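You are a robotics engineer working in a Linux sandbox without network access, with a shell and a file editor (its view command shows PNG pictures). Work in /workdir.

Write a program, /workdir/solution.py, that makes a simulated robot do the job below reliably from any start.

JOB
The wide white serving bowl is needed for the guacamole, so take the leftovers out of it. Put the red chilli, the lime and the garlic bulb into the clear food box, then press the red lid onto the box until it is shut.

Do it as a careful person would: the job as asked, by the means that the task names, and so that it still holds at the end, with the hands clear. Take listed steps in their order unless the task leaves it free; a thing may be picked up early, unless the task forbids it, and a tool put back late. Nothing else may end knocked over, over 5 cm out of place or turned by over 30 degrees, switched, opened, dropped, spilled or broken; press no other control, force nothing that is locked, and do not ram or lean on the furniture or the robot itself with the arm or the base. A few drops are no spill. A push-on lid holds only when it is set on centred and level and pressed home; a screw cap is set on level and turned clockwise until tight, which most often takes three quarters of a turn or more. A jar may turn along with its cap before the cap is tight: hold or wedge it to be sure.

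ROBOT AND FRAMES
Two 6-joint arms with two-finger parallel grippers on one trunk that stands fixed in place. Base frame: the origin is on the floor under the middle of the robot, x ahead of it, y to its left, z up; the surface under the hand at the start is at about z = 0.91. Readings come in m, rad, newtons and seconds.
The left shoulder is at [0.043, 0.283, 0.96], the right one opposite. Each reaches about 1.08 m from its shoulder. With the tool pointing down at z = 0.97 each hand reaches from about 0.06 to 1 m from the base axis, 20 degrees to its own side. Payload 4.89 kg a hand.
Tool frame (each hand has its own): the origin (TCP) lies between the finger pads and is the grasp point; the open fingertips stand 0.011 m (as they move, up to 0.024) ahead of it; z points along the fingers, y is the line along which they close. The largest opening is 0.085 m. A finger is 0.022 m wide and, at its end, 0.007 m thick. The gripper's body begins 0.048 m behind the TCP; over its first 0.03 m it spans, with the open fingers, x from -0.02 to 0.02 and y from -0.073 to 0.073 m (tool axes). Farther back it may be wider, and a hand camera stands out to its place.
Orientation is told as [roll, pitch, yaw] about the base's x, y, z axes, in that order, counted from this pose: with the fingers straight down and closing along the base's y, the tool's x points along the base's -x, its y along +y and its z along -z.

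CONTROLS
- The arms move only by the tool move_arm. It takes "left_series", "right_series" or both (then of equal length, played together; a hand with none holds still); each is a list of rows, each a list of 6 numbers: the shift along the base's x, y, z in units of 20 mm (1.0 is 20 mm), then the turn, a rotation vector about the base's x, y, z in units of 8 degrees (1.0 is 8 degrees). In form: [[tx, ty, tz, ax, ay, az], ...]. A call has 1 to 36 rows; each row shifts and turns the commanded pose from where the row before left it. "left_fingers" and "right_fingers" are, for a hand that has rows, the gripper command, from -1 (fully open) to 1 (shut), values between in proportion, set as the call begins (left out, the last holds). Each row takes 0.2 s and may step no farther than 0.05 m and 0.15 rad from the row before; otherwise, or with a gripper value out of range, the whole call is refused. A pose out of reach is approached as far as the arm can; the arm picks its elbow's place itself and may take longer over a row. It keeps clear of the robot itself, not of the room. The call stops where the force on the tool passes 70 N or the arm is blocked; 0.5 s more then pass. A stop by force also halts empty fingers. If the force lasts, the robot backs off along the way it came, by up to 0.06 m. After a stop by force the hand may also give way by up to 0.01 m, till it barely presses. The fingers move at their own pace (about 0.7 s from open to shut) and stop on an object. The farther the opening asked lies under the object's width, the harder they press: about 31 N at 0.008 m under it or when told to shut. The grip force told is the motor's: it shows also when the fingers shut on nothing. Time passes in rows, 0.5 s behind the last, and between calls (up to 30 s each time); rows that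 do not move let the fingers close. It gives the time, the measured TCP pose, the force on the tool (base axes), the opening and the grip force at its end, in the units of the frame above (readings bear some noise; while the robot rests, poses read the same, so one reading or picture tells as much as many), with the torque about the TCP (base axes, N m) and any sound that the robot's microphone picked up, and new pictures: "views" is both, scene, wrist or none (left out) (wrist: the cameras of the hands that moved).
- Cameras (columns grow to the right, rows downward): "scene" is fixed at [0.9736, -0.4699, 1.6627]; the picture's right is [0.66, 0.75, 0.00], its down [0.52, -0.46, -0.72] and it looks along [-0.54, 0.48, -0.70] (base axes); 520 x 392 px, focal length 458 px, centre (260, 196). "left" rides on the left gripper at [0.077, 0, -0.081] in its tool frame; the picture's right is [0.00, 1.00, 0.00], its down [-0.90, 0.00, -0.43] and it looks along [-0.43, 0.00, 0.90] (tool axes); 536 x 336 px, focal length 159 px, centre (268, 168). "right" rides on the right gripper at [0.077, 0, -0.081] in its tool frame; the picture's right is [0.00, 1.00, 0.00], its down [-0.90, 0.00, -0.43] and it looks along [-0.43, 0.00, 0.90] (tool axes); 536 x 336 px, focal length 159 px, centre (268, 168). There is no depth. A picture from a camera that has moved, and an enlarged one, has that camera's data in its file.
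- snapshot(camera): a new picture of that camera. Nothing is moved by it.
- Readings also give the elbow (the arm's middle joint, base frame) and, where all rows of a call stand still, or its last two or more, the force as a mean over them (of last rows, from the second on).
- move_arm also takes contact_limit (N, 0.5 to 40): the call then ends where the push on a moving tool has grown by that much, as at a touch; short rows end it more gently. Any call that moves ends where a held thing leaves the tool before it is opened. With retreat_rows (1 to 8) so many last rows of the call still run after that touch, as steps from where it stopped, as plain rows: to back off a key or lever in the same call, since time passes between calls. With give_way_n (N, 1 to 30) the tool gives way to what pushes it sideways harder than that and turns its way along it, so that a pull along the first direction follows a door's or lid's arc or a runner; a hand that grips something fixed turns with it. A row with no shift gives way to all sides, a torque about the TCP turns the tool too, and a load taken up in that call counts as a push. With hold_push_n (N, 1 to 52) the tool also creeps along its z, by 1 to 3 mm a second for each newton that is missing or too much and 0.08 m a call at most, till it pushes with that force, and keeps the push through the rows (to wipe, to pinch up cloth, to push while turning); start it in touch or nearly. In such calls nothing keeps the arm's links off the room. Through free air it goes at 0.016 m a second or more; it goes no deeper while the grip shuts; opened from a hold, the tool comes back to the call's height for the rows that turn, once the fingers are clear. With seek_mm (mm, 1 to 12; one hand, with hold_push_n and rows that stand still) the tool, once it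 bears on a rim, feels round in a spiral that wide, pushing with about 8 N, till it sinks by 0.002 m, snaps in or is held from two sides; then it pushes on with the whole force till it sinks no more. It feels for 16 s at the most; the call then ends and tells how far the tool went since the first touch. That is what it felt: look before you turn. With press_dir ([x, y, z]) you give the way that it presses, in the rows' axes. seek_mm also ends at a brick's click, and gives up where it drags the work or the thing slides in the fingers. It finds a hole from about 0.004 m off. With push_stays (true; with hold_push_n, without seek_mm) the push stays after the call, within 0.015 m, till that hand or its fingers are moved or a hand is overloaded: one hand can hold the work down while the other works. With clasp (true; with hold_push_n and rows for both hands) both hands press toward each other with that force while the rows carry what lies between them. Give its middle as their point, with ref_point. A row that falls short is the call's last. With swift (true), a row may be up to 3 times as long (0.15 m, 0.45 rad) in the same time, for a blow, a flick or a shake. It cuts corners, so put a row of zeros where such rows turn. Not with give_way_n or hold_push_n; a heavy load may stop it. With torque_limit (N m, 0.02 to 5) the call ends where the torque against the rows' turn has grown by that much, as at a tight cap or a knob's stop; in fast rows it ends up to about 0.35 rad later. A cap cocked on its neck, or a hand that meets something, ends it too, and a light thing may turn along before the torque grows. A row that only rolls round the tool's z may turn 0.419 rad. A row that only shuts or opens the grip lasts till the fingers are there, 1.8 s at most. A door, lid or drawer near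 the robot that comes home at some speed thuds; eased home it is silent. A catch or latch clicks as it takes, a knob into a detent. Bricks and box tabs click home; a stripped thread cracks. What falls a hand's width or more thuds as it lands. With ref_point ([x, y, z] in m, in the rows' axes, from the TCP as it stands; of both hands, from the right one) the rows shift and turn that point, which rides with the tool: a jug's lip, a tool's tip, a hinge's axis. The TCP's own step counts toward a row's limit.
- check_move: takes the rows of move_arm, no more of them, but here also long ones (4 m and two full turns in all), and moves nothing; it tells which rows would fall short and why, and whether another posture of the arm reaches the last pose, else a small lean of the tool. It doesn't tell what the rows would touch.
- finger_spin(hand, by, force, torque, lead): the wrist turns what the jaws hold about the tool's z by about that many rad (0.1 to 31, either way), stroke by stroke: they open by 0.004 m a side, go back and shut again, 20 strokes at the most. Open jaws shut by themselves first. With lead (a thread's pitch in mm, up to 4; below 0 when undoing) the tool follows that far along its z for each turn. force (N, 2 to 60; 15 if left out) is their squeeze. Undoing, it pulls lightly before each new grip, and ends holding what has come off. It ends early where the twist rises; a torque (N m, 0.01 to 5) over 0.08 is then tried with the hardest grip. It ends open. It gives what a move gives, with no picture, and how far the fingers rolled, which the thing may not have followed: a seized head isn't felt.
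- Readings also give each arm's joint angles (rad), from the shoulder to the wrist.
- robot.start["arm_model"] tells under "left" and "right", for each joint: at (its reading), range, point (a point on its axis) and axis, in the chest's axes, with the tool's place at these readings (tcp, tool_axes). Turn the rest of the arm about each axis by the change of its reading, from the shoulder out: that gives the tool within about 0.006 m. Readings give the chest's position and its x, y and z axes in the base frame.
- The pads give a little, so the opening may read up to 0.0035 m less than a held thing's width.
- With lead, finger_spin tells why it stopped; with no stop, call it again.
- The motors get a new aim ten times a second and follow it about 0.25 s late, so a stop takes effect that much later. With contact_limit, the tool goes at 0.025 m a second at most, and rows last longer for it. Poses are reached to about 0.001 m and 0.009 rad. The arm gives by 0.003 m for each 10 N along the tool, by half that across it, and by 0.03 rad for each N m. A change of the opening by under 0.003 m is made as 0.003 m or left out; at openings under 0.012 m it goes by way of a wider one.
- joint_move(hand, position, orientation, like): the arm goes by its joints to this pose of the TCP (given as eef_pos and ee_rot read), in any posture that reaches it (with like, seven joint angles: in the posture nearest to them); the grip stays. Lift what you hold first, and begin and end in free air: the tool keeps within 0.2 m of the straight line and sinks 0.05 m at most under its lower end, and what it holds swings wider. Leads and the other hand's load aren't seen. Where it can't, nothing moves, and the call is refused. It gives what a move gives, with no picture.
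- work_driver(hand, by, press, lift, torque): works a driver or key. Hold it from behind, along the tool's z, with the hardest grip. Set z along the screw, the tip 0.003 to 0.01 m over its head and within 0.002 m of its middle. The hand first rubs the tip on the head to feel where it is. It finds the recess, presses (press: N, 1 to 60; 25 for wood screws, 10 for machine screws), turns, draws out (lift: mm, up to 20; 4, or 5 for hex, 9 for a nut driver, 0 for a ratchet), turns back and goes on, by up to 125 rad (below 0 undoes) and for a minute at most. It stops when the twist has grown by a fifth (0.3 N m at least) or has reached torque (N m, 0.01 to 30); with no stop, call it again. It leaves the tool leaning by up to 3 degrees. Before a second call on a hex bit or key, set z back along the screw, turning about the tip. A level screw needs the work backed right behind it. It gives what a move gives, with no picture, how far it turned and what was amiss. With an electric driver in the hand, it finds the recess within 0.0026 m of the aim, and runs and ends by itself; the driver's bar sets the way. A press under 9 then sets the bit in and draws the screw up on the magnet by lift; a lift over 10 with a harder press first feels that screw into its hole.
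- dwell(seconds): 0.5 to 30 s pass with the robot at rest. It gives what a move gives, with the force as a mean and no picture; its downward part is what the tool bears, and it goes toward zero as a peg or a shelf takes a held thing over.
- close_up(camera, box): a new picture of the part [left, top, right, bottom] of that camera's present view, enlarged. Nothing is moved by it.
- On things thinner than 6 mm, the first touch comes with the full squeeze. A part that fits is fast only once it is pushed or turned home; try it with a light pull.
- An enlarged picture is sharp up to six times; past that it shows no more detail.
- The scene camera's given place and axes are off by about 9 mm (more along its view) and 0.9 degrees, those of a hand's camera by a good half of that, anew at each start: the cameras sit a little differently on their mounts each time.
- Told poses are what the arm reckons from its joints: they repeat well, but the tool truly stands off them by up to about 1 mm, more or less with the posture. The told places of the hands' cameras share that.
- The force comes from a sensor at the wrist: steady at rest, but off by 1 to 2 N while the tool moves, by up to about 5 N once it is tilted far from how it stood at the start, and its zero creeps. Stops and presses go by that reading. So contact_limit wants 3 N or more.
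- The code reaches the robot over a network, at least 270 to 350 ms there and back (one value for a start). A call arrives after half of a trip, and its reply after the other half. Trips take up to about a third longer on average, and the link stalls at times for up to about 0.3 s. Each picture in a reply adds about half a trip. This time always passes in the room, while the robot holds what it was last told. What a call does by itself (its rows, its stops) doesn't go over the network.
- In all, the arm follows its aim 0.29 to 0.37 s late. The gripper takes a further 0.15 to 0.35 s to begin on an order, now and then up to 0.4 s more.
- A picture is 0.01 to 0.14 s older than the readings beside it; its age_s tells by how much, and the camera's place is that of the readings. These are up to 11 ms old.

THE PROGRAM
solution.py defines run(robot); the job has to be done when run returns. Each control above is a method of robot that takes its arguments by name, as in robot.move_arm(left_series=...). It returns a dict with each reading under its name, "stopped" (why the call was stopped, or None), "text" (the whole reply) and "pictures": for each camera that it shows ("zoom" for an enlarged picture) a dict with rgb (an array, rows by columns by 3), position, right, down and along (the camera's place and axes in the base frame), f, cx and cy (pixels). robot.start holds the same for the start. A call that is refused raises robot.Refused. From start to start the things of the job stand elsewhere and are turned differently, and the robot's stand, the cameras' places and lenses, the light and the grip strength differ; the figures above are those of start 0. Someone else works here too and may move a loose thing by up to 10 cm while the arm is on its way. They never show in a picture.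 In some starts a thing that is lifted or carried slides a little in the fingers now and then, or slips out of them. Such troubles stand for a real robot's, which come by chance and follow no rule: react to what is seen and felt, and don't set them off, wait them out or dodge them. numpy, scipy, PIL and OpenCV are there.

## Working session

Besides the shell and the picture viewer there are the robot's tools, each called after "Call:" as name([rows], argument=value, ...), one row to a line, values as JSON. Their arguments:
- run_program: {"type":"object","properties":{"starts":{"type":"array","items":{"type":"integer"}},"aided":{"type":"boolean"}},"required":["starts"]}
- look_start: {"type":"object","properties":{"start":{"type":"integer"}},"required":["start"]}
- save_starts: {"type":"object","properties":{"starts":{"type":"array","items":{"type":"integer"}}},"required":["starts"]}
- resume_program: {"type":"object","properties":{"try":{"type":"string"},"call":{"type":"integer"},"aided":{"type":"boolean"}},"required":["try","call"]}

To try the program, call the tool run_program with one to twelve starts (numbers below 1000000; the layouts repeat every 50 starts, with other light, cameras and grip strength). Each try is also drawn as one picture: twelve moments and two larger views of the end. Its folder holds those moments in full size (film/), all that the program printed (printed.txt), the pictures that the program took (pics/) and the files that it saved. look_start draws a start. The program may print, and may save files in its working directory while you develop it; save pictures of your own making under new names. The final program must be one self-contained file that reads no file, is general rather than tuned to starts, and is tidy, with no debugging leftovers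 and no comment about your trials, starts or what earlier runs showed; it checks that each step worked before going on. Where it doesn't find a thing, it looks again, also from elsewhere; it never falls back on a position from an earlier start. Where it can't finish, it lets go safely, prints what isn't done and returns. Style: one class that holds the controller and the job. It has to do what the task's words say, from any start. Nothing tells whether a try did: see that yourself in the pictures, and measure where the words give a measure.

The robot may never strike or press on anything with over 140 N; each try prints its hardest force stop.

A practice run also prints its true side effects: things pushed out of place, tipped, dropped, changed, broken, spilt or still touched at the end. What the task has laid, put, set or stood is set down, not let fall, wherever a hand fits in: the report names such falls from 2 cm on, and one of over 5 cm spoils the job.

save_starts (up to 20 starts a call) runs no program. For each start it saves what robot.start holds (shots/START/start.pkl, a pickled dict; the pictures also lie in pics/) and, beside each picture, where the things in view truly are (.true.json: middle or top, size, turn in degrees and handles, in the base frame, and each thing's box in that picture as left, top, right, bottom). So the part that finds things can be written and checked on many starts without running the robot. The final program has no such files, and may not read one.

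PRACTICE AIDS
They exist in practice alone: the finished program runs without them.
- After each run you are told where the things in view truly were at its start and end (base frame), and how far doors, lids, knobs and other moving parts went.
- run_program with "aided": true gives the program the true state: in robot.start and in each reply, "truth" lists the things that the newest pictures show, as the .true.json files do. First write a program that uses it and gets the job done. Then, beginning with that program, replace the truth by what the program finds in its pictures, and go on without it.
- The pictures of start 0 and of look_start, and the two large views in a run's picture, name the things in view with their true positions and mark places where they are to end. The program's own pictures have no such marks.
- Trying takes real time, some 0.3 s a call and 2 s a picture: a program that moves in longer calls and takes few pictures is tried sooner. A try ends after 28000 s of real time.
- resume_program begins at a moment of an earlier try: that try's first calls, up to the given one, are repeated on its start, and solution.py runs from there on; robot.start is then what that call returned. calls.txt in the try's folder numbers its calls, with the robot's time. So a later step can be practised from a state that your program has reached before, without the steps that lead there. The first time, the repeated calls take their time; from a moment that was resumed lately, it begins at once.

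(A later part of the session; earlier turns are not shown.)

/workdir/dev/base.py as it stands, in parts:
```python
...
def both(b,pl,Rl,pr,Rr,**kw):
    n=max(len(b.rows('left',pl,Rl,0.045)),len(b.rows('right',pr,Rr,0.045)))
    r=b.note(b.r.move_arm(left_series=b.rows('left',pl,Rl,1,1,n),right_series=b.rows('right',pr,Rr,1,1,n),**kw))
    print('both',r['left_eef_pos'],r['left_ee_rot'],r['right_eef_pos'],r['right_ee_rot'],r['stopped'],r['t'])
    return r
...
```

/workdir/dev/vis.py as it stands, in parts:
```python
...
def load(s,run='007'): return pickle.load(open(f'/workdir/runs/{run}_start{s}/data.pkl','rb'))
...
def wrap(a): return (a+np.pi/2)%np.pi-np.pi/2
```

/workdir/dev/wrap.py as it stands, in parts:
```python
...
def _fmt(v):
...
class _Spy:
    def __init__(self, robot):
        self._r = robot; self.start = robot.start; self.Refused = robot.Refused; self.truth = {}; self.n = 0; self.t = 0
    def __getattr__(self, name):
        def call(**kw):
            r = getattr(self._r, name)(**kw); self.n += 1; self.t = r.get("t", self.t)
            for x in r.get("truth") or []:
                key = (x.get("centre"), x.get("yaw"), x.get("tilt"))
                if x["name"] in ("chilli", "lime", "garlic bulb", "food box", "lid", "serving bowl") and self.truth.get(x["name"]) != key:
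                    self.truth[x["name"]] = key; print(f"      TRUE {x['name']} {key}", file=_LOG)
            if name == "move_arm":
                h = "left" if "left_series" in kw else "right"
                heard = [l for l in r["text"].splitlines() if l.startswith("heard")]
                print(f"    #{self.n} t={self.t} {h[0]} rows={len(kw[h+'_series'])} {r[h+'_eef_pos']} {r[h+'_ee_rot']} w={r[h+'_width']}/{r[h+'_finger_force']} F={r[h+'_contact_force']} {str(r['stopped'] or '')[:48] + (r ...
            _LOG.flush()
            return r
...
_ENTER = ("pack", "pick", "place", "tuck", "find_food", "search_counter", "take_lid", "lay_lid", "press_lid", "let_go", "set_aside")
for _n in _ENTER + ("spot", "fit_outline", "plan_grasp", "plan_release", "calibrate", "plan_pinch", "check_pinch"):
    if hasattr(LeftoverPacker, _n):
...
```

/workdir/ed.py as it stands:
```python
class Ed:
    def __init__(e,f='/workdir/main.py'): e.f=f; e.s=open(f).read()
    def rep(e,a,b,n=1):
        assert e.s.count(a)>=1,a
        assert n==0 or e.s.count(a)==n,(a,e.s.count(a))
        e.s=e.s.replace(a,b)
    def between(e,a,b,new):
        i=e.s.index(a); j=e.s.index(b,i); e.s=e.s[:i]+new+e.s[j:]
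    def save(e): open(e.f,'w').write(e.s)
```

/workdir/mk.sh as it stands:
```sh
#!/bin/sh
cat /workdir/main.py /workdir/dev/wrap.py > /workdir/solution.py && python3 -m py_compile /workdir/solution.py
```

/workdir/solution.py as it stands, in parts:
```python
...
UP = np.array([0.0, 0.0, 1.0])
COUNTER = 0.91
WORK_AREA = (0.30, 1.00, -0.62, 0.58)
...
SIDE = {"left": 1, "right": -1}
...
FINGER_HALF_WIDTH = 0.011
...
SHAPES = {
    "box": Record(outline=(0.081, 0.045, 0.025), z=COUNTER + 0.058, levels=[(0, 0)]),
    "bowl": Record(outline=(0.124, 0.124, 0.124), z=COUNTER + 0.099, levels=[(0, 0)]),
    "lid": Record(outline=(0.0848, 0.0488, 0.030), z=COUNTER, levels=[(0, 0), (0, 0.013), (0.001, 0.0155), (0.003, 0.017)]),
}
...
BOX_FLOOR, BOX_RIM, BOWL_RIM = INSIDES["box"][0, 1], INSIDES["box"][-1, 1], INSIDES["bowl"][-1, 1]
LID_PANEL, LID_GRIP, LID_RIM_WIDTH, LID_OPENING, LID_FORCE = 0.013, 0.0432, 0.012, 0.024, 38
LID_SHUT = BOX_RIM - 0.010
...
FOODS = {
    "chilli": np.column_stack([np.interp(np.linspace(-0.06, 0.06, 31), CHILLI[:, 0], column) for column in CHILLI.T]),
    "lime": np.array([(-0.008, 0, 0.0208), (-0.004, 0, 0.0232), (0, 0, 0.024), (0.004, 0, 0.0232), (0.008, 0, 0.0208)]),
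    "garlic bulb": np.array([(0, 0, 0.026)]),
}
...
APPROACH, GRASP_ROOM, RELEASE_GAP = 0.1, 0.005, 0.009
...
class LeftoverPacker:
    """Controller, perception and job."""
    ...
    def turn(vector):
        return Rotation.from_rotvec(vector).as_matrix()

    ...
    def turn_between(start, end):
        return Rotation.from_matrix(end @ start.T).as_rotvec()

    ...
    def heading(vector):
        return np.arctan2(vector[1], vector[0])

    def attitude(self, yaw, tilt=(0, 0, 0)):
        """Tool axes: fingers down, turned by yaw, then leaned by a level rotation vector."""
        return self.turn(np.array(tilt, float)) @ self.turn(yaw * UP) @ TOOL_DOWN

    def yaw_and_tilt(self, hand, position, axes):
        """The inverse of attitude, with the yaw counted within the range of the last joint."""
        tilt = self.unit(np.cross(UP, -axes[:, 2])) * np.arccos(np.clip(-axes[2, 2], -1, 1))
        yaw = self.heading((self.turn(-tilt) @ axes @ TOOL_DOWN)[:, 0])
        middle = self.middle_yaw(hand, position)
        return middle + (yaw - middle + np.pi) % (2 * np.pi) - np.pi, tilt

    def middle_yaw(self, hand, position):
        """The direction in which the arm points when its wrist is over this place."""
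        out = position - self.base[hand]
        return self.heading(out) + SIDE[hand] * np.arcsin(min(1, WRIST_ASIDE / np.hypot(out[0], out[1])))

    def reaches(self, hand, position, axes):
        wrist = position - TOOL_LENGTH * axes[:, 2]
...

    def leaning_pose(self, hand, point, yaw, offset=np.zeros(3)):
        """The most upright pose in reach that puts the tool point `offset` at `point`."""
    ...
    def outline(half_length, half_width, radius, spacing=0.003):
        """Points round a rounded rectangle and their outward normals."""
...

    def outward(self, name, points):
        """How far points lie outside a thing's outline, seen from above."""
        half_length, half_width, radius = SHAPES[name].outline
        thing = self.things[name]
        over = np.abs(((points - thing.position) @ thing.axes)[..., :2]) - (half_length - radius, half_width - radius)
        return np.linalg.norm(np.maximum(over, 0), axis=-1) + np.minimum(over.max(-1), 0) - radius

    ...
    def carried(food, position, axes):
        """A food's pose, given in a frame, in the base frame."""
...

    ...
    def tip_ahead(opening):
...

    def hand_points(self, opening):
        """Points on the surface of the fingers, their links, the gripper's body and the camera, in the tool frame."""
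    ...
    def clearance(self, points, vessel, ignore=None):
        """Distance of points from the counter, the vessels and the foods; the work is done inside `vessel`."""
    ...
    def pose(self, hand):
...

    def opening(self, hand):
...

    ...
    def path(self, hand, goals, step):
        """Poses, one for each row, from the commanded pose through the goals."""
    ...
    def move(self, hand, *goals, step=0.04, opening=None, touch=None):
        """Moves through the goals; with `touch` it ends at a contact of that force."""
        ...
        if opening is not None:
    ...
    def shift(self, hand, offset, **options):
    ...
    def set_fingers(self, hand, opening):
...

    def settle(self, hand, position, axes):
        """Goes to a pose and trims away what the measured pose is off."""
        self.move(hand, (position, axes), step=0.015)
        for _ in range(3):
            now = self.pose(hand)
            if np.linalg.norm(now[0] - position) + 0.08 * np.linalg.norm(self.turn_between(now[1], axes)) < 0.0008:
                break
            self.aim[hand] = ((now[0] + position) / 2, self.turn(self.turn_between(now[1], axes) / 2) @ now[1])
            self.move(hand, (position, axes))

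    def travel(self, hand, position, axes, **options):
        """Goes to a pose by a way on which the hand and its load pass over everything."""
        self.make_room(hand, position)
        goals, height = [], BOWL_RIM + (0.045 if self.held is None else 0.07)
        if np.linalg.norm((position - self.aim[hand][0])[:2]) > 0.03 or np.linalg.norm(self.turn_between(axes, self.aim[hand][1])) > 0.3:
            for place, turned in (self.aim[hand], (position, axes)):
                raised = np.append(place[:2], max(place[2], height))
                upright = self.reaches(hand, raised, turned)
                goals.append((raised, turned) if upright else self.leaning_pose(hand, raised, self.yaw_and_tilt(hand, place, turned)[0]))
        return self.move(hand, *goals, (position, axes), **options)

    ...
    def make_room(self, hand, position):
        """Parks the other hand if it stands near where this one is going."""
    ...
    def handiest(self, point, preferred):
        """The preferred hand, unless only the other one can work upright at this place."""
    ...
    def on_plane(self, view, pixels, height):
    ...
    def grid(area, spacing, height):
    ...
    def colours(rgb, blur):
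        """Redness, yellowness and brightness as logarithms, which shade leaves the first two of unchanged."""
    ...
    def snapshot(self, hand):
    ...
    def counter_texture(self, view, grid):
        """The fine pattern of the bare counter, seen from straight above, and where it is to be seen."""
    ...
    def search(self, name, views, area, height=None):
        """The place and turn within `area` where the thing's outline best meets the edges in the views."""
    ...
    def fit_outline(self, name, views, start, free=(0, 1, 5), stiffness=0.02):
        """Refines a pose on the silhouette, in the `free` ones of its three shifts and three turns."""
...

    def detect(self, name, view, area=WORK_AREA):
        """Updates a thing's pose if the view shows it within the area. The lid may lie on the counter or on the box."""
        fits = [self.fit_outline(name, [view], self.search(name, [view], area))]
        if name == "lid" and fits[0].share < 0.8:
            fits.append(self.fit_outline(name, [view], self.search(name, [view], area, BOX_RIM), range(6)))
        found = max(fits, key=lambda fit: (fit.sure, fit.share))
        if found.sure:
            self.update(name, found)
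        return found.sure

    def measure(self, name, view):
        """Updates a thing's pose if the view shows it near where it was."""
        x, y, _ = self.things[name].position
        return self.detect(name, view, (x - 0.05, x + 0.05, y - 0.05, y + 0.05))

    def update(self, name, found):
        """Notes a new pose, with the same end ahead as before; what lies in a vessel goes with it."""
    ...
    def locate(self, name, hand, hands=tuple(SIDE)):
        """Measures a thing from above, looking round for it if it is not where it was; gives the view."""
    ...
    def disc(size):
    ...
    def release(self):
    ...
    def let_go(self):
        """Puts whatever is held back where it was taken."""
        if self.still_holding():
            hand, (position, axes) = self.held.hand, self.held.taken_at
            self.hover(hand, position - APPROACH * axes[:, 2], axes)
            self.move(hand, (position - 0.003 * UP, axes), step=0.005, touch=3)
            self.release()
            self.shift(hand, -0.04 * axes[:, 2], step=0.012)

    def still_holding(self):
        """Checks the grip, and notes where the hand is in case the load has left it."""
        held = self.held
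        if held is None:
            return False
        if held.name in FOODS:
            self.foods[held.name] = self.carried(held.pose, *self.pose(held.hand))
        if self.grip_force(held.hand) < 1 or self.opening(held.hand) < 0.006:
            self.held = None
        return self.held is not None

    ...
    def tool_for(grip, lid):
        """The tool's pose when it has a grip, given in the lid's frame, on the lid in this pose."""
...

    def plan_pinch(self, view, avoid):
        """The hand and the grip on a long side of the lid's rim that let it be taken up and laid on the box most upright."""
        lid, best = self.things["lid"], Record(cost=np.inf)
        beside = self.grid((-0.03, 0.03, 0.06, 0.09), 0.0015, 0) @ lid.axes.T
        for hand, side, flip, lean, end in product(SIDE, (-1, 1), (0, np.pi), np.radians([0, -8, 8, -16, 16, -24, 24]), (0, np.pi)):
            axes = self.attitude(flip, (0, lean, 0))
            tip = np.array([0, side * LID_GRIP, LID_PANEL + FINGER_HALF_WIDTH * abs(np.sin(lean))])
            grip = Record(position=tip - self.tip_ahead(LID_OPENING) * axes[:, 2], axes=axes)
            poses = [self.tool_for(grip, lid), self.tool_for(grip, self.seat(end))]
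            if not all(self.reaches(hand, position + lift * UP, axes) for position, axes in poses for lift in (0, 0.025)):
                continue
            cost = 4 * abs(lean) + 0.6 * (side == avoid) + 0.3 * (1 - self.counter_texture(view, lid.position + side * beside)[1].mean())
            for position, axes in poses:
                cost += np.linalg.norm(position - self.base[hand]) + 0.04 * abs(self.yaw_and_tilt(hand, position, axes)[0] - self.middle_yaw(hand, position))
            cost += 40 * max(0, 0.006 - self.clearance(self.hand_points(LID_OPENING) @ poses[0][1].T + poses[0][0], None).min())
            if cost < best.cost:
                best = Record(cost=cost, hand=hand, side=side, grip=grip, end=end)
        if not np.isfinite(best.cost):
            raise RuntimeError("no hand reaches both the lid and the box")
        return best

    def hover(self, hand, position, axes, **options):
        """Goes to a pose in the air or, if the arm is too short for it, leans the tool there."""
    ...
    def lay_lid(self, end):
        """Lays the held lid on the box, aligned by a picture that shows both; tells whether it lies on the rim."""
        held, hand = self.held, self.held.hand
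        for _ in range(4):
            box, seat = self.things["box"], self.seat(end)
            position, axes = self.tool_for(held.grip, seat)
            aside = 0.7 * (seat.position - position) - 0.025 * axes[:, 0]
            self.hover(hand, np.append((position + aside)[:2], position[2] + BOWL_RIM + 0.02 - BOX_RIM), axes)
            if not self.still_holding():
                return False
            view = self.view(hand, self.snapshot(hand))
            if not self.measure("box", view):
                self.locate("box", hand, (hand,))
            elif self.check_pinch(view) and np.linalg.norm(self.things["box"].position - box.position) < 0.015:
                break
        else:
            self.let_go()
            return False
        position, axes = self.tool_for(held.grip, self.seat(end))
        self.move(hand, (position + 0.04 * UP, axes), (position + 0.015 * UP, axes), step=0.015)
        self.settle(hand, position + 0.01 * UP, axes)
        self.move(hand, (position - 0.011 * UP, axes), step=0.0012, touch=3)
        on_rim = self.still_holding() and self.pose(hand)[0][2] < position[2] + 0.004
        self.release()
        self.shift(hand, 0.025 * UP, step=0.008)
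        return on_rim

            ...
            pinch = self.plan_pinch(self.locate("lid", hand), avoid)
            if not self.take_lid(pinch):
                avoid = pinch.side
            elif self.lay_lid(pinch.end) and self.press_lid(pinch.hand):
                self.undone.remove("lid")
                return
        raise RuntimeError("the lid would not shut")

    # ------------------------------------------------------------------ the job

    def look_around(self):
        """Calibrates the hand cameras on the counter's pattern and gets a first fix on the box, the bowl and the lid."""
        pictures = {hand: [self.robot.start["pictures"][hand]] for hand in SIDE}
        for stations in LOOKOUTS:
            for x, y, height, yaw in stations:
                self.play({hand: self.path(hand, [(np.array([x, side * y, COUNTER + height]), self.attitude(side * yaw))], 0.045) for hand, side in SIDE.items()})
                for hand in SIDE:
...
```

```bash
cd /workdir && cat > /tmp/e2.py <<'E'
import sys; sys.path.insert(0,'/workdir')
from ed import Ed
e=Ed()
e.rep('''    def outward(self, name, points):
        """How far points lie outside a thing's outline, seen from above."""
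        half_length, half_width, radius = SHAPES[name].outline
        thing = self.things[name]
''','''    def outward(self, name, points, thing=None):
        """How far points lie outside a thing's outline, seen from above."""
        half_length, half_width, radius = SHAPES[name].outline
        thing = thing or self.things[name]
''')
e.between('''    def settle(self, hand, position, axes):''','''    def travel(''','''    def trim(self, hand, tolerance):
        """Tries once more for the commanded pose if the measured one is off it."""
        (position, axes), now = self.aim[hand], self.pose(hand)
        if np.linalg.norm(now[0] - position) + 0.08 * np.linalg.norm(self.turn_between(now[1], axes)) > tolerance:
            self.aim[hand] = ((now[0] + position) / 2, self.turn(self.turn_between(now[1], axes) / 2) @ now[1])
            self.move(hand, (position, axes))

''')
e.between('''    def detect(self, name, view, area=WORK_AREA):''','''    def measure(self, name, view):''','''    def rough_lid(self, view):
        """The lid's pose in any attitude, roughly, from the outline of the largest red patch."""
        red, _, bright = self.colours(view.rgb, 1.0)
        tone, best = self.tone[view.camera], Record(error=np.inf)
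        mask = cv2.morphologyEx((red > tone.red + 0.5).astype(np.uint8), cv2.MORPH_OPEN, self.disc(7))
        hiding = cv2.dilate(((bright < tone.bright - 1.5) & (mask == 0)).astype(np.uint8), self.disc(9), borderType=cv2.BORDER_CONSTANT, borderValue=1)
        for contour in sorted(cv2.findContours(mask, cv2.RETR_EXTERNAL, cv2.CHAIN_APPROX_NONE)[0], key=cv2.contourArea)[-1:]:
            pixels = contour[::len(contour) // 150 + 1, 0]
            pixels = pixels[hiding[pixels[:, 1], pixels[:, 0]] == 0] + 0.5
            if len(pixels) < 30:
                break
            flat, rays = self.on_plane(view, pixels, COUNTER + 0.04), self.rays(view, pixels)
            yaw = self.heading(np.linalg.svd(flat - flat.mean(0), full_matrices=False)[2][0])

            def placed(values):
                return Record(position=values[:3], axes=self.turn(values[5] * UP) @ self.turn(np.append(values[3:5], 0)))

            def misfit(values):
                lid = placed(values)
                normal = lid.axes[:, 2]
                return self.outward("lid", view.origin + rays * (((lid.position - view.origin) @ normal + 0.009) / (rays @ normal))[:, None], lid)

            for tilt in ((0, 0), (0.7, 0), (-0.7, 0), (0, 0.4), (0, -0.4)):
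                result = least_squares(misfit, [*flat.mean(0), *tilt, yaw], loss="soft_l1", f_scale=0.002, x_scale=[0.01] * 3 + [0.2] * 3, max_nfev=40)
                if result.cost < best.error and COUNTER - 0.015 < result.x[2] < BOWL_RIM + 0.02:
                    best = placed(result.x)
                    best.error = result.cost
        return best if np.isfinite(best.error) else None

    def fits(self, name, view, area):
        """Yields poses that the thing may have in the view. The lid need not lie flat on the counter."""
        old = self.things.get(name)
        if old is not None and abs(old.position[2] - SHAPES[name].z) < 1e-6:
            yield self.fit_outline(name, [view], old)
        yield self.fit_outline(name, [view], self.search(name, [view], area))
        for start in (old, self.rough_lid(view)) if name == "lid" else ():
            if start is not None:
                found = self.fit_outline(name, [view], start, range(6))
                if found.position[2] < COUNTER + 0.004:
                    flat = Record(position=np.append(found.position[:2], COUNTER), axes=self.turn(self.heading(found.axes[:, 0]) * UP))
                    found = self.fit_outline(name, [view], flat)
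                yield found

    def detect(self, name, view, area=WORK_AREA):
        """Updates a thing's pose if the view shows it within the area."""
        best = Record(share=0)
        for found in self.fits(name, view, area):
            if found.sure and found.share > best.share:
                best = found
            if best.share > 0.85:
                break
        if best.share:
            self.update(name, best)
        return best.share > 0

''')
e.between('''    def plan_pinch(self, view, avoid):''','''    # ------------------------------------------------------------------ the job''','''    def off_seat(self):
        """How far the lid's corners lie from their places on the box, sideways and in height."""
        lid, corners = self.things["lid"], np.array([*product((-0.07, 0.07), (-0.035, 0.035), (0,))])
        seat = self.seat(np.pi * (lid.axes[:, 0] @ self.things["box"].axes[:, 0] < 0))
        gaps = lid.position - seat.position + corners @ (lid.axes - seat.axes).T
        return np.linalg.norm(gaps[:, :2], axis=1).max(), gaps[:, 2].max()

    def plan_pinch(self, view, avoid):
        """The hand and the grip on a long side of the lid's rim that let it be taken up and laid on the box most upright."""
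        lid, best = self.things["lid"], Record(cost=np.inf)
        beside = self.grid((-0.03, 0.03, 0.06, 0.09), 0.0015, 0) @ lid.axes.T
        for hand, side, flip, lean, end in product(SIDE, (-1, 1), (0, np.pi), np.radians([0, -8, 8, -16, 16, -24, 24]), (0, np.pi)):
            axes = self.attitude(flip, (0, lean, 0))
            tip = np.array([0, side * LID_GRIP, LID_PANEL + FINGER_HALF_WIDTH * abs(np.sin(lean))])
            grip = Record(position=tip - self.tip_ahead(LID_OPENING) * axes[:, 2], axes=axes)
            poses = [self.tool_for(grip, lid), self.tool_for(grip, self.seat(end))]
            if not all(self.reaches(hand, position + lift * UP, axes) for position, axes in poses for lift in (0, 0.025)):
                continue
            yaws = [self.yaw_and_tilt(hand, *pose)[0] for pose in poses]
            cost = 4 * abs(lean) + 0.2 * abs(yaws[1] - yaws[0]) + 0.6 * (side == avoid)
            cost += 0.3 * (1 - self.counter_texture(view, lid.position + side * beside)[1].mean())
            cost += 40 * max(0, 0.006 - self.clearance(self.hand_points(LID_OPENING) @ poses[0][1].T + poses[0][0], None).min())
            for yaw, (position, _) in zip(yaws, poses):
                cost += np.linalg.norm(position - self.base[hand]) + 0.04 * abs(yaw - self.middle_yaw(hand, position))
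            if cost < best.cost:
                best = Record(cost=cost, hand=hand, side=side, grip=grip, end=end)
        if not np.isfinite(best.cost):
            raise RuntimeError("no hand reaches both the lid and the box")
        return best

    def reachable(self, hand, position, axes):
        """The pose itself or, if the arm is too short for it, the same place with the tool leaning."""
        if self.reaches(hand, position, axes):
            return position, axes
        return self.leaning_pose(hand, position, self.yaw_and_tilt(hand, position, axes)[0])

    def take_lid(self, pinch):
        """Pinches the lid's rim, with the inner finger on its panel; tells whether the rim is between the fingers."""
        hand, lid = pinch.hand, self.things["lid"]
        position, axes = self.tool_for(pinch.grip, lid)
        self.make_room(hand, self.things["box"].position)
        self.travel(hand, *self.reachable(hand, position + 0.07 * lid.axes[:, 2], axes), opening=LID_OPENING)
        if not self.measure("lid", self.view(hand, self.snapshot(hand))) or np.linalg.norm(self.things["lid"].position - lid.position) > 0.015:
            return False
        lid = self.things["lid"]
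        (position, axes), normal = self.tool_for(pinch.grip, lid), lid.axes[:, 2]
        depth = 0.004 if lid.position[2] == COUNTER else 0.002
        self.move(hand, (position + 0.045 * normal, axes))
        if self.move(hand, (position + 0.008 * normal, axes), step=0.005, touch=4):
            self.move(hand, (position - depth * normal, axes), step=0.0012, touch=3)
            self.set_fingers(hand, 0)
            if abs(self.opening(hand) - LID_RIM_WIDTH) < 0.003:
                self.held = Record(name="lid", hand=hand, grip=pinch.grip, taken_at=self.aim[hand])
                return True
            self.set_fingers(hand, LID_OPENING)
        self.shift(hand, 0.04 * normal, step=0.012)
        return False

    def lid_in_hand(self, position, axes):
        """The pose of the held lid when the tool has this pose."""
        turned = axes @ self.held.grip.axes.T
        return Record(position=position - turned @ self.held.grip.position, axes=turned)

    def carry_lid(self, lid):
        """Brings the held lid level to a pose over the box, as low as the box and the bowl allow."""
        hand, start = self.held.hand, self.lid_in_hand(*self.aim[self.held.hand])
        rim, level = self.outline(*SHAPES["lid"].outline, 0.01)[0], self.turn(self.heading(start.axes[:, 0]) * UP)
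        stations = [(start.position, start.axes), (start.position, level), (start.position + 0.6 * (lid.position - start.position), lid.axes), (lid.position, lid.axes)]
        for height in (BOX_RIM + 0.015, BOWL_RIM + 0.015):
            goals = [self.reachable(hand, *self.tool_for(self.held.grip, Record(position=np.append(place[:2], max(height, place[2])), axes=axes)))
                     for place, axes in stations]
            passed = [self.lid_in_hand(*pose) for pose in self.path(hand, goals, 0.02)[4:]]
            if min(self.outward("bowl", pose.position + rim @ pose.axes.T).min() for pose in passed) > 0.008:
                break
        self.move(hand, *goals, step=0.03)

    def check_pinch(self, view):
        """Measures how the lid lies between the fingers; tells whether it is seen there."""
        position, axes = self.pose(self.held.hand)
        found = self.fit_outline("lid", [view], self.lid_in_hand(position, axes), range(6))
        if found.sure:
            self.held.grip = Record(position=(position - found.position) @ found.axes, axes=found.axes.T @ axes)
        return found.sure

    def lay_lid(self, end):
        """Lays the held lid on the box, aligned by a picture that shows both."""
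        held, hand = self.held, self.held.hand
        for spread in (1, 1, 1.7, 1.7):
            box, beside = self.things["box"], self.seat(end)
            position, axes = self.tool_for(held.grip, beside)
            beside.position += spread * (0.45 * (beside.position - position) - 0.018 * axes[:, 0]) * (1, 1, 0)
            self.carry_lid(beside)
            if not self.still_holding():
                return
            view = self.view(hand, self.snapshot(hand))
            if self.measure("box", view):
                if self.check_pinch(view) and np.linalg.norm(self.things["box"].position - box.position) < 0.012:
                    break
            elif not self.detect("box", view):
                self.locate("box", hand, (hand,))
        else:
            return self.let_go()
        self.things["lid"] = self.seat(end)
        position, axes = self.tool_for(held.grip, self.things["lid"])
        self.move(hand, (np.append(position[:2], self.aim[hand][0][2] - 0.005), axes), (position + 0.001 * UP, axes), step=0.012)
        self.trim(hand, 0.0015)
        self.release()
        self.shift(hand, 0.025 * UP, step=0.012)

    def press_lid(self, hand):
        """Presses on the middle of the lid with shut fingers; tells whether it snapped home."""
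        middle = np.append(self.things["box"].position[:2], LID_SHUT + LID_PANEL)
        yaw = self.yaw_and_tilt(hand, *self.aim[hand])[0]
        axes = self.leaning_pose(hand, middle + 0.03 * UP, yaw, self.tip_ahead(0) * UP)[1]
        position = middle - self.tip_ahead(0) * axes[:, 2] + FINGER_HALF_WIDTH * abs(axes[2, 0]) * UP
        self.travel(hand, position + 0.03 * UP, axes, opening=0)
        self.heard = ""
        self.move(hand, (position - 0.025 * UP, axes), step=0.002, touch=LID_FORCE)
        home = self.pose(hand)[0][2] < position[2] + 0.002 and "snap" in self.heard
        self.move(hand, (position + 0.03 * UP, axes), step=0.008)
        return home

    def close_box(self):
        """Lays the lid on the box and presses it; whenever it has slipped away or will not snap, takes it up again."""
        hand, avoid, pressed = "right", 0, False
        for _ in range(25):
            if "lid" in self.things:
                hand = self.handiest(self.things["lid"].position + 0.05 * UP, hand)
            view = self.locate("lid", hand)
            sideways, height = self.off_seat()
            if sideways < 0.005 and height < 0.008 and not pressed:
                pressed = True
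                if self.press_lid(hand):
                    self.undone.remove("lid")
                    return
                continue
            pinch = self.plan_pinch(view, avoid)
            hand, avoid = pinch.hand, pinch.side
            if self.take_lid(pinch):
                self.lay_lid(pinch.end)
                avoid, pressed = 0, False
        raise RuntimeError("the lid would not shut")

''')
e.rep('''            self.hover(hand, position - APPROACH * axes[:, 2], axes)
''','''            self.travel(hand, *self.reachable(hand, position - APPROACH * axes[:, 2], axes))
''')
e.rep('''        if held.name in FOODS:
            self.foods[held.name] = self.carried(held.pose, *self.pose(held.hand))
''','''        if held.name in FOODS:
            self.foods[held.name] = self.carried(held.pose, *self.pose(held.hand))
        else:
            self.things["lid"] = self.lid_in_hand(*self.pose(held.hand))
''')
e.rep('''        self.things["lid"] = self.seat(end)
        position, axes = self.tool_for(held.grip, self.things["lid"])
''','''        position, axes = self.tool_for(held.grip, self.seat(end))
''')
e.save()
s=open('/workdir/dev/wrap.py').read()
s=s.replace('"plan_pinch", "check_pinch")','"plan_pinch", "check_pinch", "off_seat", "rough_lid")')
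s=s.replace('''                if x["name"] in ("chilli",''','''                if x["name"] not in self.seen:
                    self.seen.add(x["name"]); print("      THING", x["name"], x.get("centre"), x.get("size"), x.get("foot_top_z"), file=_LOG)
                if x["name"] in ("chilli",''').replace("self.n = 0; self.t = 0","self.n = 0; self.t = 0; self.seen = set()")
open('/workdir/dev/wrap.py','w').write(s)
E
python3 /tmp/e2.py && ./mk.sh && cat > dev/toltest.py <<'E'

def _tol_test(self):
    self.look_around()
    kind = int(round(self.robot.start["left_eef_pos"][0] * 1e4)) % 3
    seat0 = self.seat
    for off in (0.006, 0.0045, 0.003, 0.002, 0.001, 0):
        for _ in range(4):
            pinch = self.plan_pinch(self.locate("lid", "right"), 0)
            if self.take_lid(pinch):
                def seat(end):
                    s = seat0(end)
                    if kind < 2: s.position = s.position + off * s.axes[:, kind]
                    else: s.axes = s.axes @ self.turn(off / 0.078 * UP)
                    return s
                self.seat = seat
                self.lay_lid(pinch.end)
                self.seat = seat0
                self.locate("lid", pinch.hand)
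                if self.off_seat()[0] < 0.012: break
        lid, box = self.things["lid"], self.things["box"]
        T = self.robot.truth
        print("kind", kind, "off", off, "seen", np.round(self.off_seat(), 4), _fmt((lid.position - box.position) @ box.axes), _fmt(lid.axes[:, 2] @ box.axes), T.get("lid"), T.get("food box"))
        ok = self.press_lid(pinch.hand)
        print("   pressed", ok, self.heard, T.get("lid"), T.get("food box"))
        if ok: break
LeftoverPacker.run = _tol_test
E
cat dev/toltest.py >> solution.py; python3 - <<'E'
import pickle
print([(i,int(round(pickle.load(open(f'/workdir/shots/{i}/start.pkl','rb'))['left_eef_pos'][0]*1e4))%3) for i in range(24)])
E
```

```text
[(0, 2), (1, 1), (2, 1), (3, 0), (4, 2), (5, 2), (6, 0), (7, 1), (8, 2), (9, 1), (10, 1), (11, 2), (12, 2), (13, 1), (14, 0), (15, 1), (16, 1), (17, 2), (18, 2), (19, 1), (20, 0), (21, 0), (22, 1), (23, 2)]
```

Call:
run_program(starts=[3,14,7,15,5,8], aided=true)

```text
start 3: the program ran to its end; ended at 206 s after 101 calls; force stops 0; side effects: none; picture: runs/018_start3/film.png
truly, at the start (base frame, m): chilli middle [0.744, 0.254, 0.928], turned -108.0 degrees; food box middle [0.826, -0.013, 0.94], turned 91.0 degrees; lime middle [0.715, 0.277, 0.941], turned -34.0 degrees; garlic bulb middle [0.695, 0.233, 0.948], turned -41.0 degrees; lid middle [0.582, -0.16, 0.918], turned -90.0 degrees
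truly, at the end (base frame, m): chilli middle [0.744, 0.254, 0.928], turned -108.0 degrees; food box middle [0.828, -0.012, 0.94], turned 92.0 degrees; lime middle [0.715, 0.277, 0.941], turned -34.0 degrees; garlic bulb middle [0.695, 0.233, 0.948], turned -41.0 degrees; lid middle [0.828, -0.012, 0.969], turned -88.0 degrees; scored avocado cube middle [0.992, -0.009, 0.953], turned 103.0 degrees; scored avocado cube middle [0.994, 0.014, 0.951], turned 103.0 degrees; scored avocado cube middle [1.005, 0.04, 0.95], turned 103.0 degrees; big avocado half middle [1.014, -0.003, 0.955], turned 103.0 degrees; black phone middle [0.878, -0.204, 0.914], turned -85.0 degrees; serving bowl middle [0.74, 0.25, 0.96], turned -90.0 degrees; striped chopping board middle [1.097, -0.165, 0.922], turned -90.0 degrees; blue glass mixing bowl middle [1.107, 0.181, 0.964], turned -90.0 degrees; potato masher middle [0.76, 0.62, 0.94], turned -90.0 degrees
truly, parts that move: fourth worktop cupboard drawer slides from 0 (shut) to 340 (open) mm: 0 at the start, 0 to 0 on the way, 0 at the end; third worktop cupboard drawer slides from 0 (shut) to 340 (open) mm: 0 at the start, 0 to 0 on the way, 0 at the end
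kind 0 off 0.006 seen [0.0075 0.0099] [0.0064, 0.0015, 0.0017] [0.0978, 0.1225, 0.9876] ([0.824, -0.005, 0.978], -89.0, 9) ([0.826, -0.013, 0.94], 91.0, 0)
   pressed False  ([0.826, -0.005, 0.975], -89.0, 5) ([0.826, -0.013, 0.94], 91.0, 0)
kind 0 off 0.0045 seen [0.0056 0.0099] [0.0045, 0.0015, 0.0019] [0.0949, 0.1234, 0.9878] ([0.824, -0.007, 0.979], -88.0, 9) ([0.826, -0.013, 0.94], 91.0, 0)
   pressed False  ([0.826, -0.006, 0.975], -89.0, 4) ([0.827, -0.013, 0.94], 91.0, 0)
kind 0 off 0.003 seen [0.0022 0.0002] [0.0018, 0.0006, -0.0022] [0.0767, 0.0006, 0.9971] ([0.826, -0.01, 0.975], -88.0, 4) ([0.826, -0.013, 0.94], 91.0, 0)
   pressed False  ([0.826, -0.009, 0.975], -89.0, 4) ([0.827, -0.013, 0.94], 91.0, 0)
kind 0 off 0.002 seen [0.002  0.0005] [0.0015, 0.0001, -0.0019] [0.0762, 0.0009, 0.9971] ([0.826, -0.01, 0.975], -88.0, 4) ([0.826, -0.012, 0.94], 91.0, 0)
   pressed False  ([0.827, -0.01, 0.975], -88.0, 4) ([0.827, -0.012, 0.94], 92.0, 0)
kind 0 off 0.001 seen [ 0.0011 -0.0088] [-0.0006, 0.0004, -0.0062] [-0.0038, 0.0029, 1.0] ([0.828, -0.012, 0.971], -88.0, 0) ([0.827, -0.012, 0.94], 92.0, 0)
   pressed True heard: snap ([0.828, -0.012, 0.969], -88.0, 0) ([0.828, -0.012, 0.94], 92.0, 0)
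sim time 205.6 calls 101

start 14: the program ran to its end; ended at 191 s after 100 calls; force stops 0; side effects: none; picture: runs/018_start14/film.png
truly, at the start (base frame, m): chilli middle [0.694, 0.204, 0.928], turned -108.0 degrees; food box middle [0.688, -0.016, 0.94], turned 175.0 degrees; lime middle [0.665, 0.227, 0.941], turned -34.0 degrees; garlic bulb middle [0.645, 0.183, 0.948], turned -41.0 degrees; serving bowl middle [0.69, 0.2, 0.96], turned -90.0 degrees; lid middle [0.707, -0.21, 0.918], turned -90.0 degrees
truly, at the end (base frame, m): chilli middle [0.694, 0.204, 0.928], turned -108.0 degrees; lime middle [0.665, 0.227, 0.941], turned -34.0 degrees; garlic bulb middle [0.645, 0.183, 0.948], turned -41.0 degrees; lid middle [0.691, -0.009, 0.969], turned -7.0 degrees; serving bowl middle [0.69, 0.2, 0.96], turned -90.0 degrees; big avocado half middle [0.964, -0.053, 0.955], turned 103.0 degrees; black phone middle [0.828, -0.254, 0.914], turned -85.0 degrees; big avocado half middle [1.008, -0.153, 0.955], turned 97.0 degrees; potato masher middle [0.71, 0.57, 0.94], turned -90.0 degrees; blue glass mixing bowl middle [1.057, 0.131, 0.964], turned -90.0 degrees; striped chopping board middle [1.047, -0.215, 0.922], turned -90.0 degrees; scored avocado cube middle [1.066, -0.244, 0.953], turned 64.0 degrees
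kind 0 off 0.006 seen [0.0064 0.001 ] [0.006, 0.0009, -0.0013] [0.0748, -0.002, 0.9972] ([0.682, -0.016, 0.975], -5.0, 4) ([0.688, -0.016, 0.94], 175.0, 0)
   pressed False  ([0.682, -0.016, 0.975], -5.0, 4) ([0.688, -0.016, 0.94], 175.0, 0)
kind 0 off 0.0045 seen [0.0047 0.0008] [0.0044, 0.0007, -0.0014] [0.0747, -0.0013, 0.9972] ([0.684, -0.015, 0.975], -5.0, 4) ([0.689, -0.015, 0.94], 174.0, 0)
   pressed False  ([0.684, -0.014, 0.975], -5.0, 4) ([0.689, -0.015, 0.94], 174.0, 0)
kind 0 off 0.003 seen [0.0024 0.0012] [0.0021, 0.0004, -0.0009] [0.073, -0.0021, 0.9973] ([0.687, -0.013, 0.975], -5.0, 4) ([0.689, -0.014, 0.94], 174.0, 0)
   pressed False  ([0.686, -0.013, 0.975], -6.0, 4) ([0.69, -0.013, 0.94], 174.0, 0)
kind 0 off 0.002 seen [0.002  0.0013] [0.0017, 0.0008, -0.0009] [0.073, 0.0011, 0.9973] ([0.688, -0.012, 0.975], -5.0, 4) ([0.69, -0.012, 0.94], 174.0, 0)
   pressed False  ([0.688, -0.011, 0.975], -6.0, 4) ([0.69, -0.012, 0.94], 174.0, 0)
kind 0 off 0.001 seen [0.0009 0.0009] [0.0008, 0.0004, -0.0011] [0.0562, -0.0299, 0.998] ([0.69, -0.009, 0.975], -6.0, 4) ([0.691, -0.01, 0.94], 174.0, 0)
   pressed True heard: snap ([0.691, -0.009, 0.969], -7.0, 0) ([0.691, -0.009, 0.94], 174.0, 0)
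sim time 190.8 calls 100

start 7: the program ran to its end; ended at 237 s after 118 calls; force stops 0; side effects: none; picture: runs/018_start7/film.png
truly, at the start (base frame, m): chilli middle [0.694, 0.154, 0.928], turned -108.0 degrees; food box middle [0.744, -0.126, 0.94], turned -125.0 degrees; lime middle [0.665, 0.177, 0.941], turned -34.0 degrees; garlic bulb middle [0.645, 0.133, 0.948], turned -41.0 degrees; lid middle [0.63, -0.385, 0.918], turned -90.0 degrees; serving bowl middle [0.69, 0.15, 0.96], turned -90.0 degrees
truly, at the end (base frame, m): chilli middle [0.694, 0.154, 0.928], turned -108.0 degrees; food box middle [0.746, -0.126, 0.94], turned -125.0 degrees; lime middle [0.665, 0.177, 0.941], turned -34.0 degrees; garlic bulb middle [0.645, 0.133, 0.948], turned -41.0 degrees; lid middle [0.744, -0.124, 0.976], turned -125.0 degrees; scored avocado cube middle [0.942, -0.109, 0.953], turned 103.0 degrees; scored avocado cube middle [0.947, -0.13, 0.956], turned 103.0 degrees; scored avocado cube middle [0.944, -0.086, 0.951], turned 103.0 degrees; black phone middle [0.828, -0.304, 0.914], turned -85.0 degrees; scored avocado cube middle [0.961, -0.148, 0.96], turned 103.0 degrees; scored avocado cube middle [0.955, -0.061, 0.95], turned 103.0 degrees; scored avocado cube middle [0.965, -0.106, 0.95], turned 103.0 degrees; big avocado half middle [0.964, -0.103, 0.955], turned 103.0 degrees; scored avocado cube middle [0.97, -0.129, 0.952], turned 103.0 degrees; scored avocado cube middle [0.975, -0.08, 0.95], turned 103.0 degrees; scored avocado cube middle [0.989, -0.144, 0.96], turned 103.0 degrees
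kind 1 off 0.006 seen [0.01   0.0084] [0.0, 0.0086, 0.0014] [0.0432, 0.2019, 0.9785] ([0.736, -0.12, 0.978], -125.0, 11) ([0.744, -0.126, 0.94], -125.0, 0)
   pressed False  ([0.735, -0.118, 0.977], -127.0, 11) ([0.744, -0.126, 0.94], -125.0, 0)
kind 1 off 0.0045 seen [0.0066 0.0025] [-0.0005, 0.0056, -0.0011] [0.0062, 0.1772, 0.9842] ([0.739, -0.122, 0.975], -125.0, 10) ([0.745, -0.126, 0.94], -125.0, 0)
   pressed False  ([0.739, -0.123, 0.975], -125.0, 10) ([0.745, -0.126, 0.94], -125.0, 0)
kind 1 off 0.003 seen [0.0054 0.0025] [-0.0003, 0.0043, -0.001] [0.0064, 0.1749, 0.9846] ([0.74, -0.123, 0.976], -125.0, 10) ([0.745, -0.126, 0.94], -125.0, 0)
   pressed False  ([0.741, -0.123, 0.976], -125.0, 10) ([0.745, -0.126, 0.94], -125.0, 0)
kind 1 off 0.002 seen [0.0044 0.0085] [0.0002, 0.0029, 0.0018] [0.0464, 0.1859, 0.9815] ([0.742, -0.122, 0.978], -125.0, 11) ([0.745, -0.126, 0.94], -125.0, 0)
   pressed False  ([0.74, -0.121, 0.978], -127.0, 11) ([0.745, -0.126, 0.94], -125.0, 0)
kind 1 off 0.001 seen [0.0031 0.0025] [-0.0002, 0.0023, -0.0009] [0.0052, 0.1691, 0.9856] ([0.742, -0.124, 0.976], -124.0, 9) ([0.745, -0.126, 0.94], -125.0, 0)
   pressed False  ([0.743, -0.124, 0.976], -124.0, 9) ([0.746, -0.126, 0.94], -125.0, 0)
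kind 1 off 0 seen [0.0026 0.0025] [-0.0003, 0.0019, -0.0007] [0.0063, 0.1658, 0.9861] ([0.743, -0.124, 0.976], -125.0, 9) ([0.746, -0.126, 0.94], -125.0, 0)
   pressed False  ([0.744, -0.124, 0.976], -125.0, 9) ([0.746, -0.126, 0.94], -125.0, 0)
sim time 236.8 calls 118

start 15: the program ran to its end; ended at 258 s after 142 calls; force stops 0; side effects: none; picture: runs/018_start15/film.png
truly, at the start (base frame, m): chilli middle [0.694, 0.154, 0.928], turned -108.0 degrees; food box middle [0.746, -0.08, 0.94], turned 96.0 degrees; lime middle [0.665, 0.177, 0.941], turned -34.0 degrees; garlic bulb middle [0.645, 0.133, 0.948], turned -41.0 degrees; serving bowl middle [0.69, 0.15, 0.96], turned -90.0 degrees; lid middle [0.466, -0.26, 0.918], turned -90.0 degrees; potato masher middle [0.71, 0.52, 0.94], turned -90.0 degrees
truly, at the end (base frame, m): chilli middle [0.694, 0.154, 0.928], turned -108.0 degrees; lime middle [0.665, 0.177, 0.941], turned -34.0 degrees; garlic bulb middle [0.645, 0.133, 0.948], turned -41.0 degrees; lid middle [0.747, -0.079, 0.969], turned -84.0 degrees; scored avocado cube middle [0.942, -0.109, 0.953], turned 103.0 degrees; scored avocado cube middle [0.944, -0.086, 0.951], turned 103.0 degrees; scored avocado cube middle [0.947, -0.13, 0.956], turned 103.0 degrees; scored avocado cube middle [0.955, -0.06, 0.95], turned 103.0 degrees; scored avocado cube middle [0.965, -0.106, 0.95], turned 103.0 degrees; big avocado half middle [0.964, -0.103, 0.955], turned 103.0 degrees; scored avocado cube middle [0.975, -0.08, 0.95], turned 103.0 degrees; serving bowl middle [0.69, 0.15, 0.96], turned -90.0 degrees; black phone middle [0.828, -0.304, 0.914], turned -85.0 degrees; scored avocado cube middle [0.991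, -0.198, 0.953], turned 97.0 degrees; scored avocado cube middle [0.988, -0.224, 0.956], turned 97.0 degrees; big avocado half middle [1.008, -0.203, 0.955], turned 97.0 degrees
kind 1 off 0.006 seen [0.0073 0.0027] [0.0003, 0.0066, -0.0006] [0.0012, 0.1765, 0.9843] ([0.738, -0.08, 0.975], -84.0, 10) ([0.746, -0.08, 0.94], 96.0, 0)
   pressed False  ([0.739, -0.08, 0.975], -84.0, 10) ([0.746, -0.08, 0.94], 96.0, 0)
kind 1 off 0.0045 seen [0.0058 0.0023] [0.0001, 0.0052, -0.0009] [0.0004, 0.1754, 0.9845] ([0.74, -0.08, 0.975], -84.0, 10) ([0.746, -0.08, 0.94], 96.0, 0)
   pressed False  ([0.739, -0.081, 0.975], -84.0, 10) ([0.746, -0.08, 0.94], 96.0, 0)
kind 1 off 0.003 seen [0.0035 0.0024] [0.0001, 0.0029, -0.0005] [0.0008, 0.1668, 0.986] ([0.742, -0.08, 0.976], -84.0, 10) ([0.747, -0.08, 0.94], 96.0, 0)
   pressed False  ([0.742, -0.08, 0.976], -84.0, 10) ([0.747, -0.08, 0.94], 96.0, 0)
kind 1 off 0.002 seen [0.003  0.0022] [-0.0008, 0.0024, -0.0006] [-0.0007, 0.164, 0.9865] ([0.743, -0.08, 0.976], -84.0, 9) ([0.747, -0.08, 0.94], 96.0, 0)
   pressed False  ([0.743, -0.08, 0.976], -84.0, 9) ([0.747, -0.08, 0.94], 96.0, 0)
kind 1 off 0.001 seen [0.0027 0.0022] [0.0004, 0.002, -0.0006] [0.0005, 0.1639, 0.9865] ([0.743, -0.08, 0.976], -84.0, 9) ([0.747, -0.08, 0.94], 96.0, 0)
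   pressed False  ([0.743, -0.079, 0.976], -84.0, 9) ([0.747, -0.08, 0.94], 96.0, 0)
kind 1 off 0 seen [ 0.0007 -0.0079] [-0.0005, 0.0002, -0.0054] [-0.0047, -0.0069, 1.0] ([0.747, -0.079, 0.971], -84.0, 0) ([0.747, -0.08, 0.94], 96.0, 0)
   pressed True heard: snap ([0.747, -0.079, 0.969], -84.0, 0) ([0.747, -0.079, 0.94], 96.0, 0)
sim time 257.5 calls 142

start 5: the program ran to its end; ended at 245 s after 134 calls; force stops 0; side effects: none; picture: runs/018_start5/film.png
truly, at the start (base frame, m): chilli middle [0.694, 0.154, 0.928], turned -108.0 degrees; food box middle [0.734, -0.108, 0.94], turned 20.0 degrees; lime middle [0.665, 0.177, 0.941], turned -34.0 degrees; garlic bulb middle [0.645, 0.133, 0.948], turned -41.0 degrees; lid middle [0.577, -0.26, 0.918], turned -90.0 degrees; serving bowl middle [0.69, 0.15, 0.96], turned -90.0 degrees
truly, at the end (base frame, m): chilli middle [0.694, 0.154, 0.928], turned -108.0 degrees; food box middle [0.735, -0.107, 0.94], turned 20.0 degrees; lime middle [0.665, 0.177, 0.941], turned -34.0 degrees; garlic bulb middle [0.645, 0.133, 0.948], turned -41.0 degrees; lid middle [0.735, -0.107, 0.969], turned -160.0 degrees; black phone middle [0.828, -0.304, 0.914], turned -85.0 degrees; scored avocado cube middle [0.988, -0.103, 0.953], turned 103.0 degrees; scored avocado cube middle [0.993, -0.124, 0.955], turned 103.0 degrees; serving bowl middle [0.69, 0.15, 0.96], turned -90.0 degrees; big avocado half middle [1.008, -0.203, 0.955], turned 97.0 degrees; scored avocado cube middle [1.001, -0.241, 0.959], turned 97.0 degrees; scored avocado cube middle [0.98, -0.341, 0.948], turned -177.0 degrees; scored avocado cube middle [0.981, -0.362, 0.952], turned -177.0 degrees; scored avocado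 cube middle [1.002, -0.34, 0.947], turned -177.0 degrees; striped chopping board middle [1.047, -0.265, 0.922], turned -90.0 degrees; scored avocado cube middle [1.05, -0.271, 0.949], turned 64.0 degrees
kind 2 off 0.006 seen [0.006 0.   ] [-0.0006, 0.0005, 0.0028] [0.0034, 0.0008, 1.0] ([0.733, -0.106, 0.979], -156.0, 0) ([0.734, -0.107, 0.94], 20.0, 0)
   pressed False  ([0.733, -0.106, 0.979], -156.0, 0) ([0.733, -0.107, 0.94], 20.0, 0)
kind 2 off 0.0045 seen [0.0048 0.0001] [0.0003, -0.0005, 0.0028] [0.0029, 0.0, 1.0] ([0.734, -0.106, 0.979], -156.0, 0) ([0.734, -0.107, 0.94], 20.0, 0)
   pressed False  ([0.734, -0.106, 0.979], -156.0, 0) ([0.734, -0.107, 0.94], 20.0, 0)
kind 2 off 0.003 seen [0.0032 0.0002] [-0.0, -0.0003, 0.003] [0.0025, 0.0002, 1.0] ([0.734, -0.106, 0.979], -157.0, 0) ([0.734, -0.107, 0.94], 20.0, 0)
   pressed False  ([0.734, -0.106, 0.979], -157.0, 0) ([0.734, -0.107, 0.94], 20.0, 0)
kind 2 off 0.002 seen [0.0021 0.0005] [0.0006, 0.0003, 0.0033] [0.0027, -0.0007, 1.0] ([0.735, -0.106, 0.979], -158.0, 0) ([0.734, -0.107, 0.94], 20.0, 0)
   pressed False  ([0.735, -0.105, 0.979], -158.0, 0) ([0.734, -0.107, 0.94], 20.0, 0)
kind 2 off 0.001 seen [ 0.0023 -0.008 ] [-0.0005, -0.0015, -0.0053] [0.0034, -0.0007, 1.0] ([0.734, -0.107, 0.971], -160.0, 0) ([0.734, -0.107, 0.94], 21.0, 0)
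   pressed True heard: snap ([0.735, -0.107, 0.969], -160.0, 0) ([0.735, -0.107, 0.94], 20.0, 0)
sim time 244.8 calls 134

start 8: the program ran to its end; ended at 159 s after 83 calls; force stops 0; side effects: none; picture: runs/018_start8/film.png
truly, at the start (base frame, m): chilli middle [0.694, 0.154, 0.928], turned -108.0 degrees; food box middle [0.498, -0.096, 0.94], turned 4.0 degrees; lime middle [0.665, 0.177, 0.941], turned -34.0 degrees; garlic bulb middle [0.645, 0.133, 0.948], turned -41.0 degrees; serving bowl middle [0.69, 0.15, 0.96], turned -90.0 degrees; lid middle [0.63, -0.322, 0.918], turned -90.0 degrees; potato masher middle [0.71, 0.52, 0.94], turned -90.0 degrees
truly, at the end (base frame, m): chilli middle [0.694, 0.154, 0.928], turned -108.0 degrees; food box middle [0.499, -0.094, 0.94], turned 5.0 degrees; lime middle [0.665, 0.177, 0.941], turned -34.0 degrees; garlic bulb middle [0.645, 0.133, 0.948], turned -41.0 degrees; lid middle [0.499, -0.094, 0.969], turned 4.0 degrees; serving bowl middle [0.69, 0.15, 0.96], turned -90.0 degrees; potato masher middle [0.71, 0.52, 0.94], turned -90.0 degrees; black phone middle [0.828, -0.304, 0.914], turned -85.0 degrees
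kind 2 off 0.006 seen [ 0.0063 -0.0002] [-0.0011, 0.0001, 0.0027] [-0.0004, 0.002, 1.0] ([0.497, -0.096, 0.979], 8.0, 0) ([0.498, -0.096, 0.94], 4.0, 0)
   pressed False  ([0.497, -0.096, 0.979], 8.0, 0) ([0.498, -0.096, 0.94], 4.0, 0)
kind 2 off 0.0045 seen [ 0.0044 -0.0002] [-0.0002, 0.0001, 0.0026] [0.0005, 0.0047, 1.0] ([0.498, -0.096, 0.979], 7.0, 0) ([0.498, -0.096, 0.94], 4.0, 0)
   pressed False  ([0.498, -0.095, 0.979], 7.0, 0) ([0.498, -0.096, 0.94], 4.0, 0)
kind 2 off 0.003 seen [0.0042 0.0002] [-0.0011, -0.0001, 0.0028] [0.0009, 0.0074, 1.0] ([0.497, -0.096, 0.979], 6.0, 0) ([0.498, -0.096, 0.94], 4.0, 0)
   pressed False  ([0.498, -0.095, 0.979], 6.0, 0) ([0.499, -0.096, 0.94], 4.0, 0)
kind 2 off 0.002 seen [0.0016 0.0007] [-0.0002, -0.0007, -0.0021] [-0.0505, 0.065, 0.9966] ([0.498, -0.094, 0.974], 6.0, 4) ([0.499, -0.094, 0.94], 5.0, 0)
   pressed True heard: snap ([0.499, -0.094, 0.969], 4.0, 0) ([0.499, -0.094, 0.94], 5.0, 0)
sim time 159.2 calls 83
```

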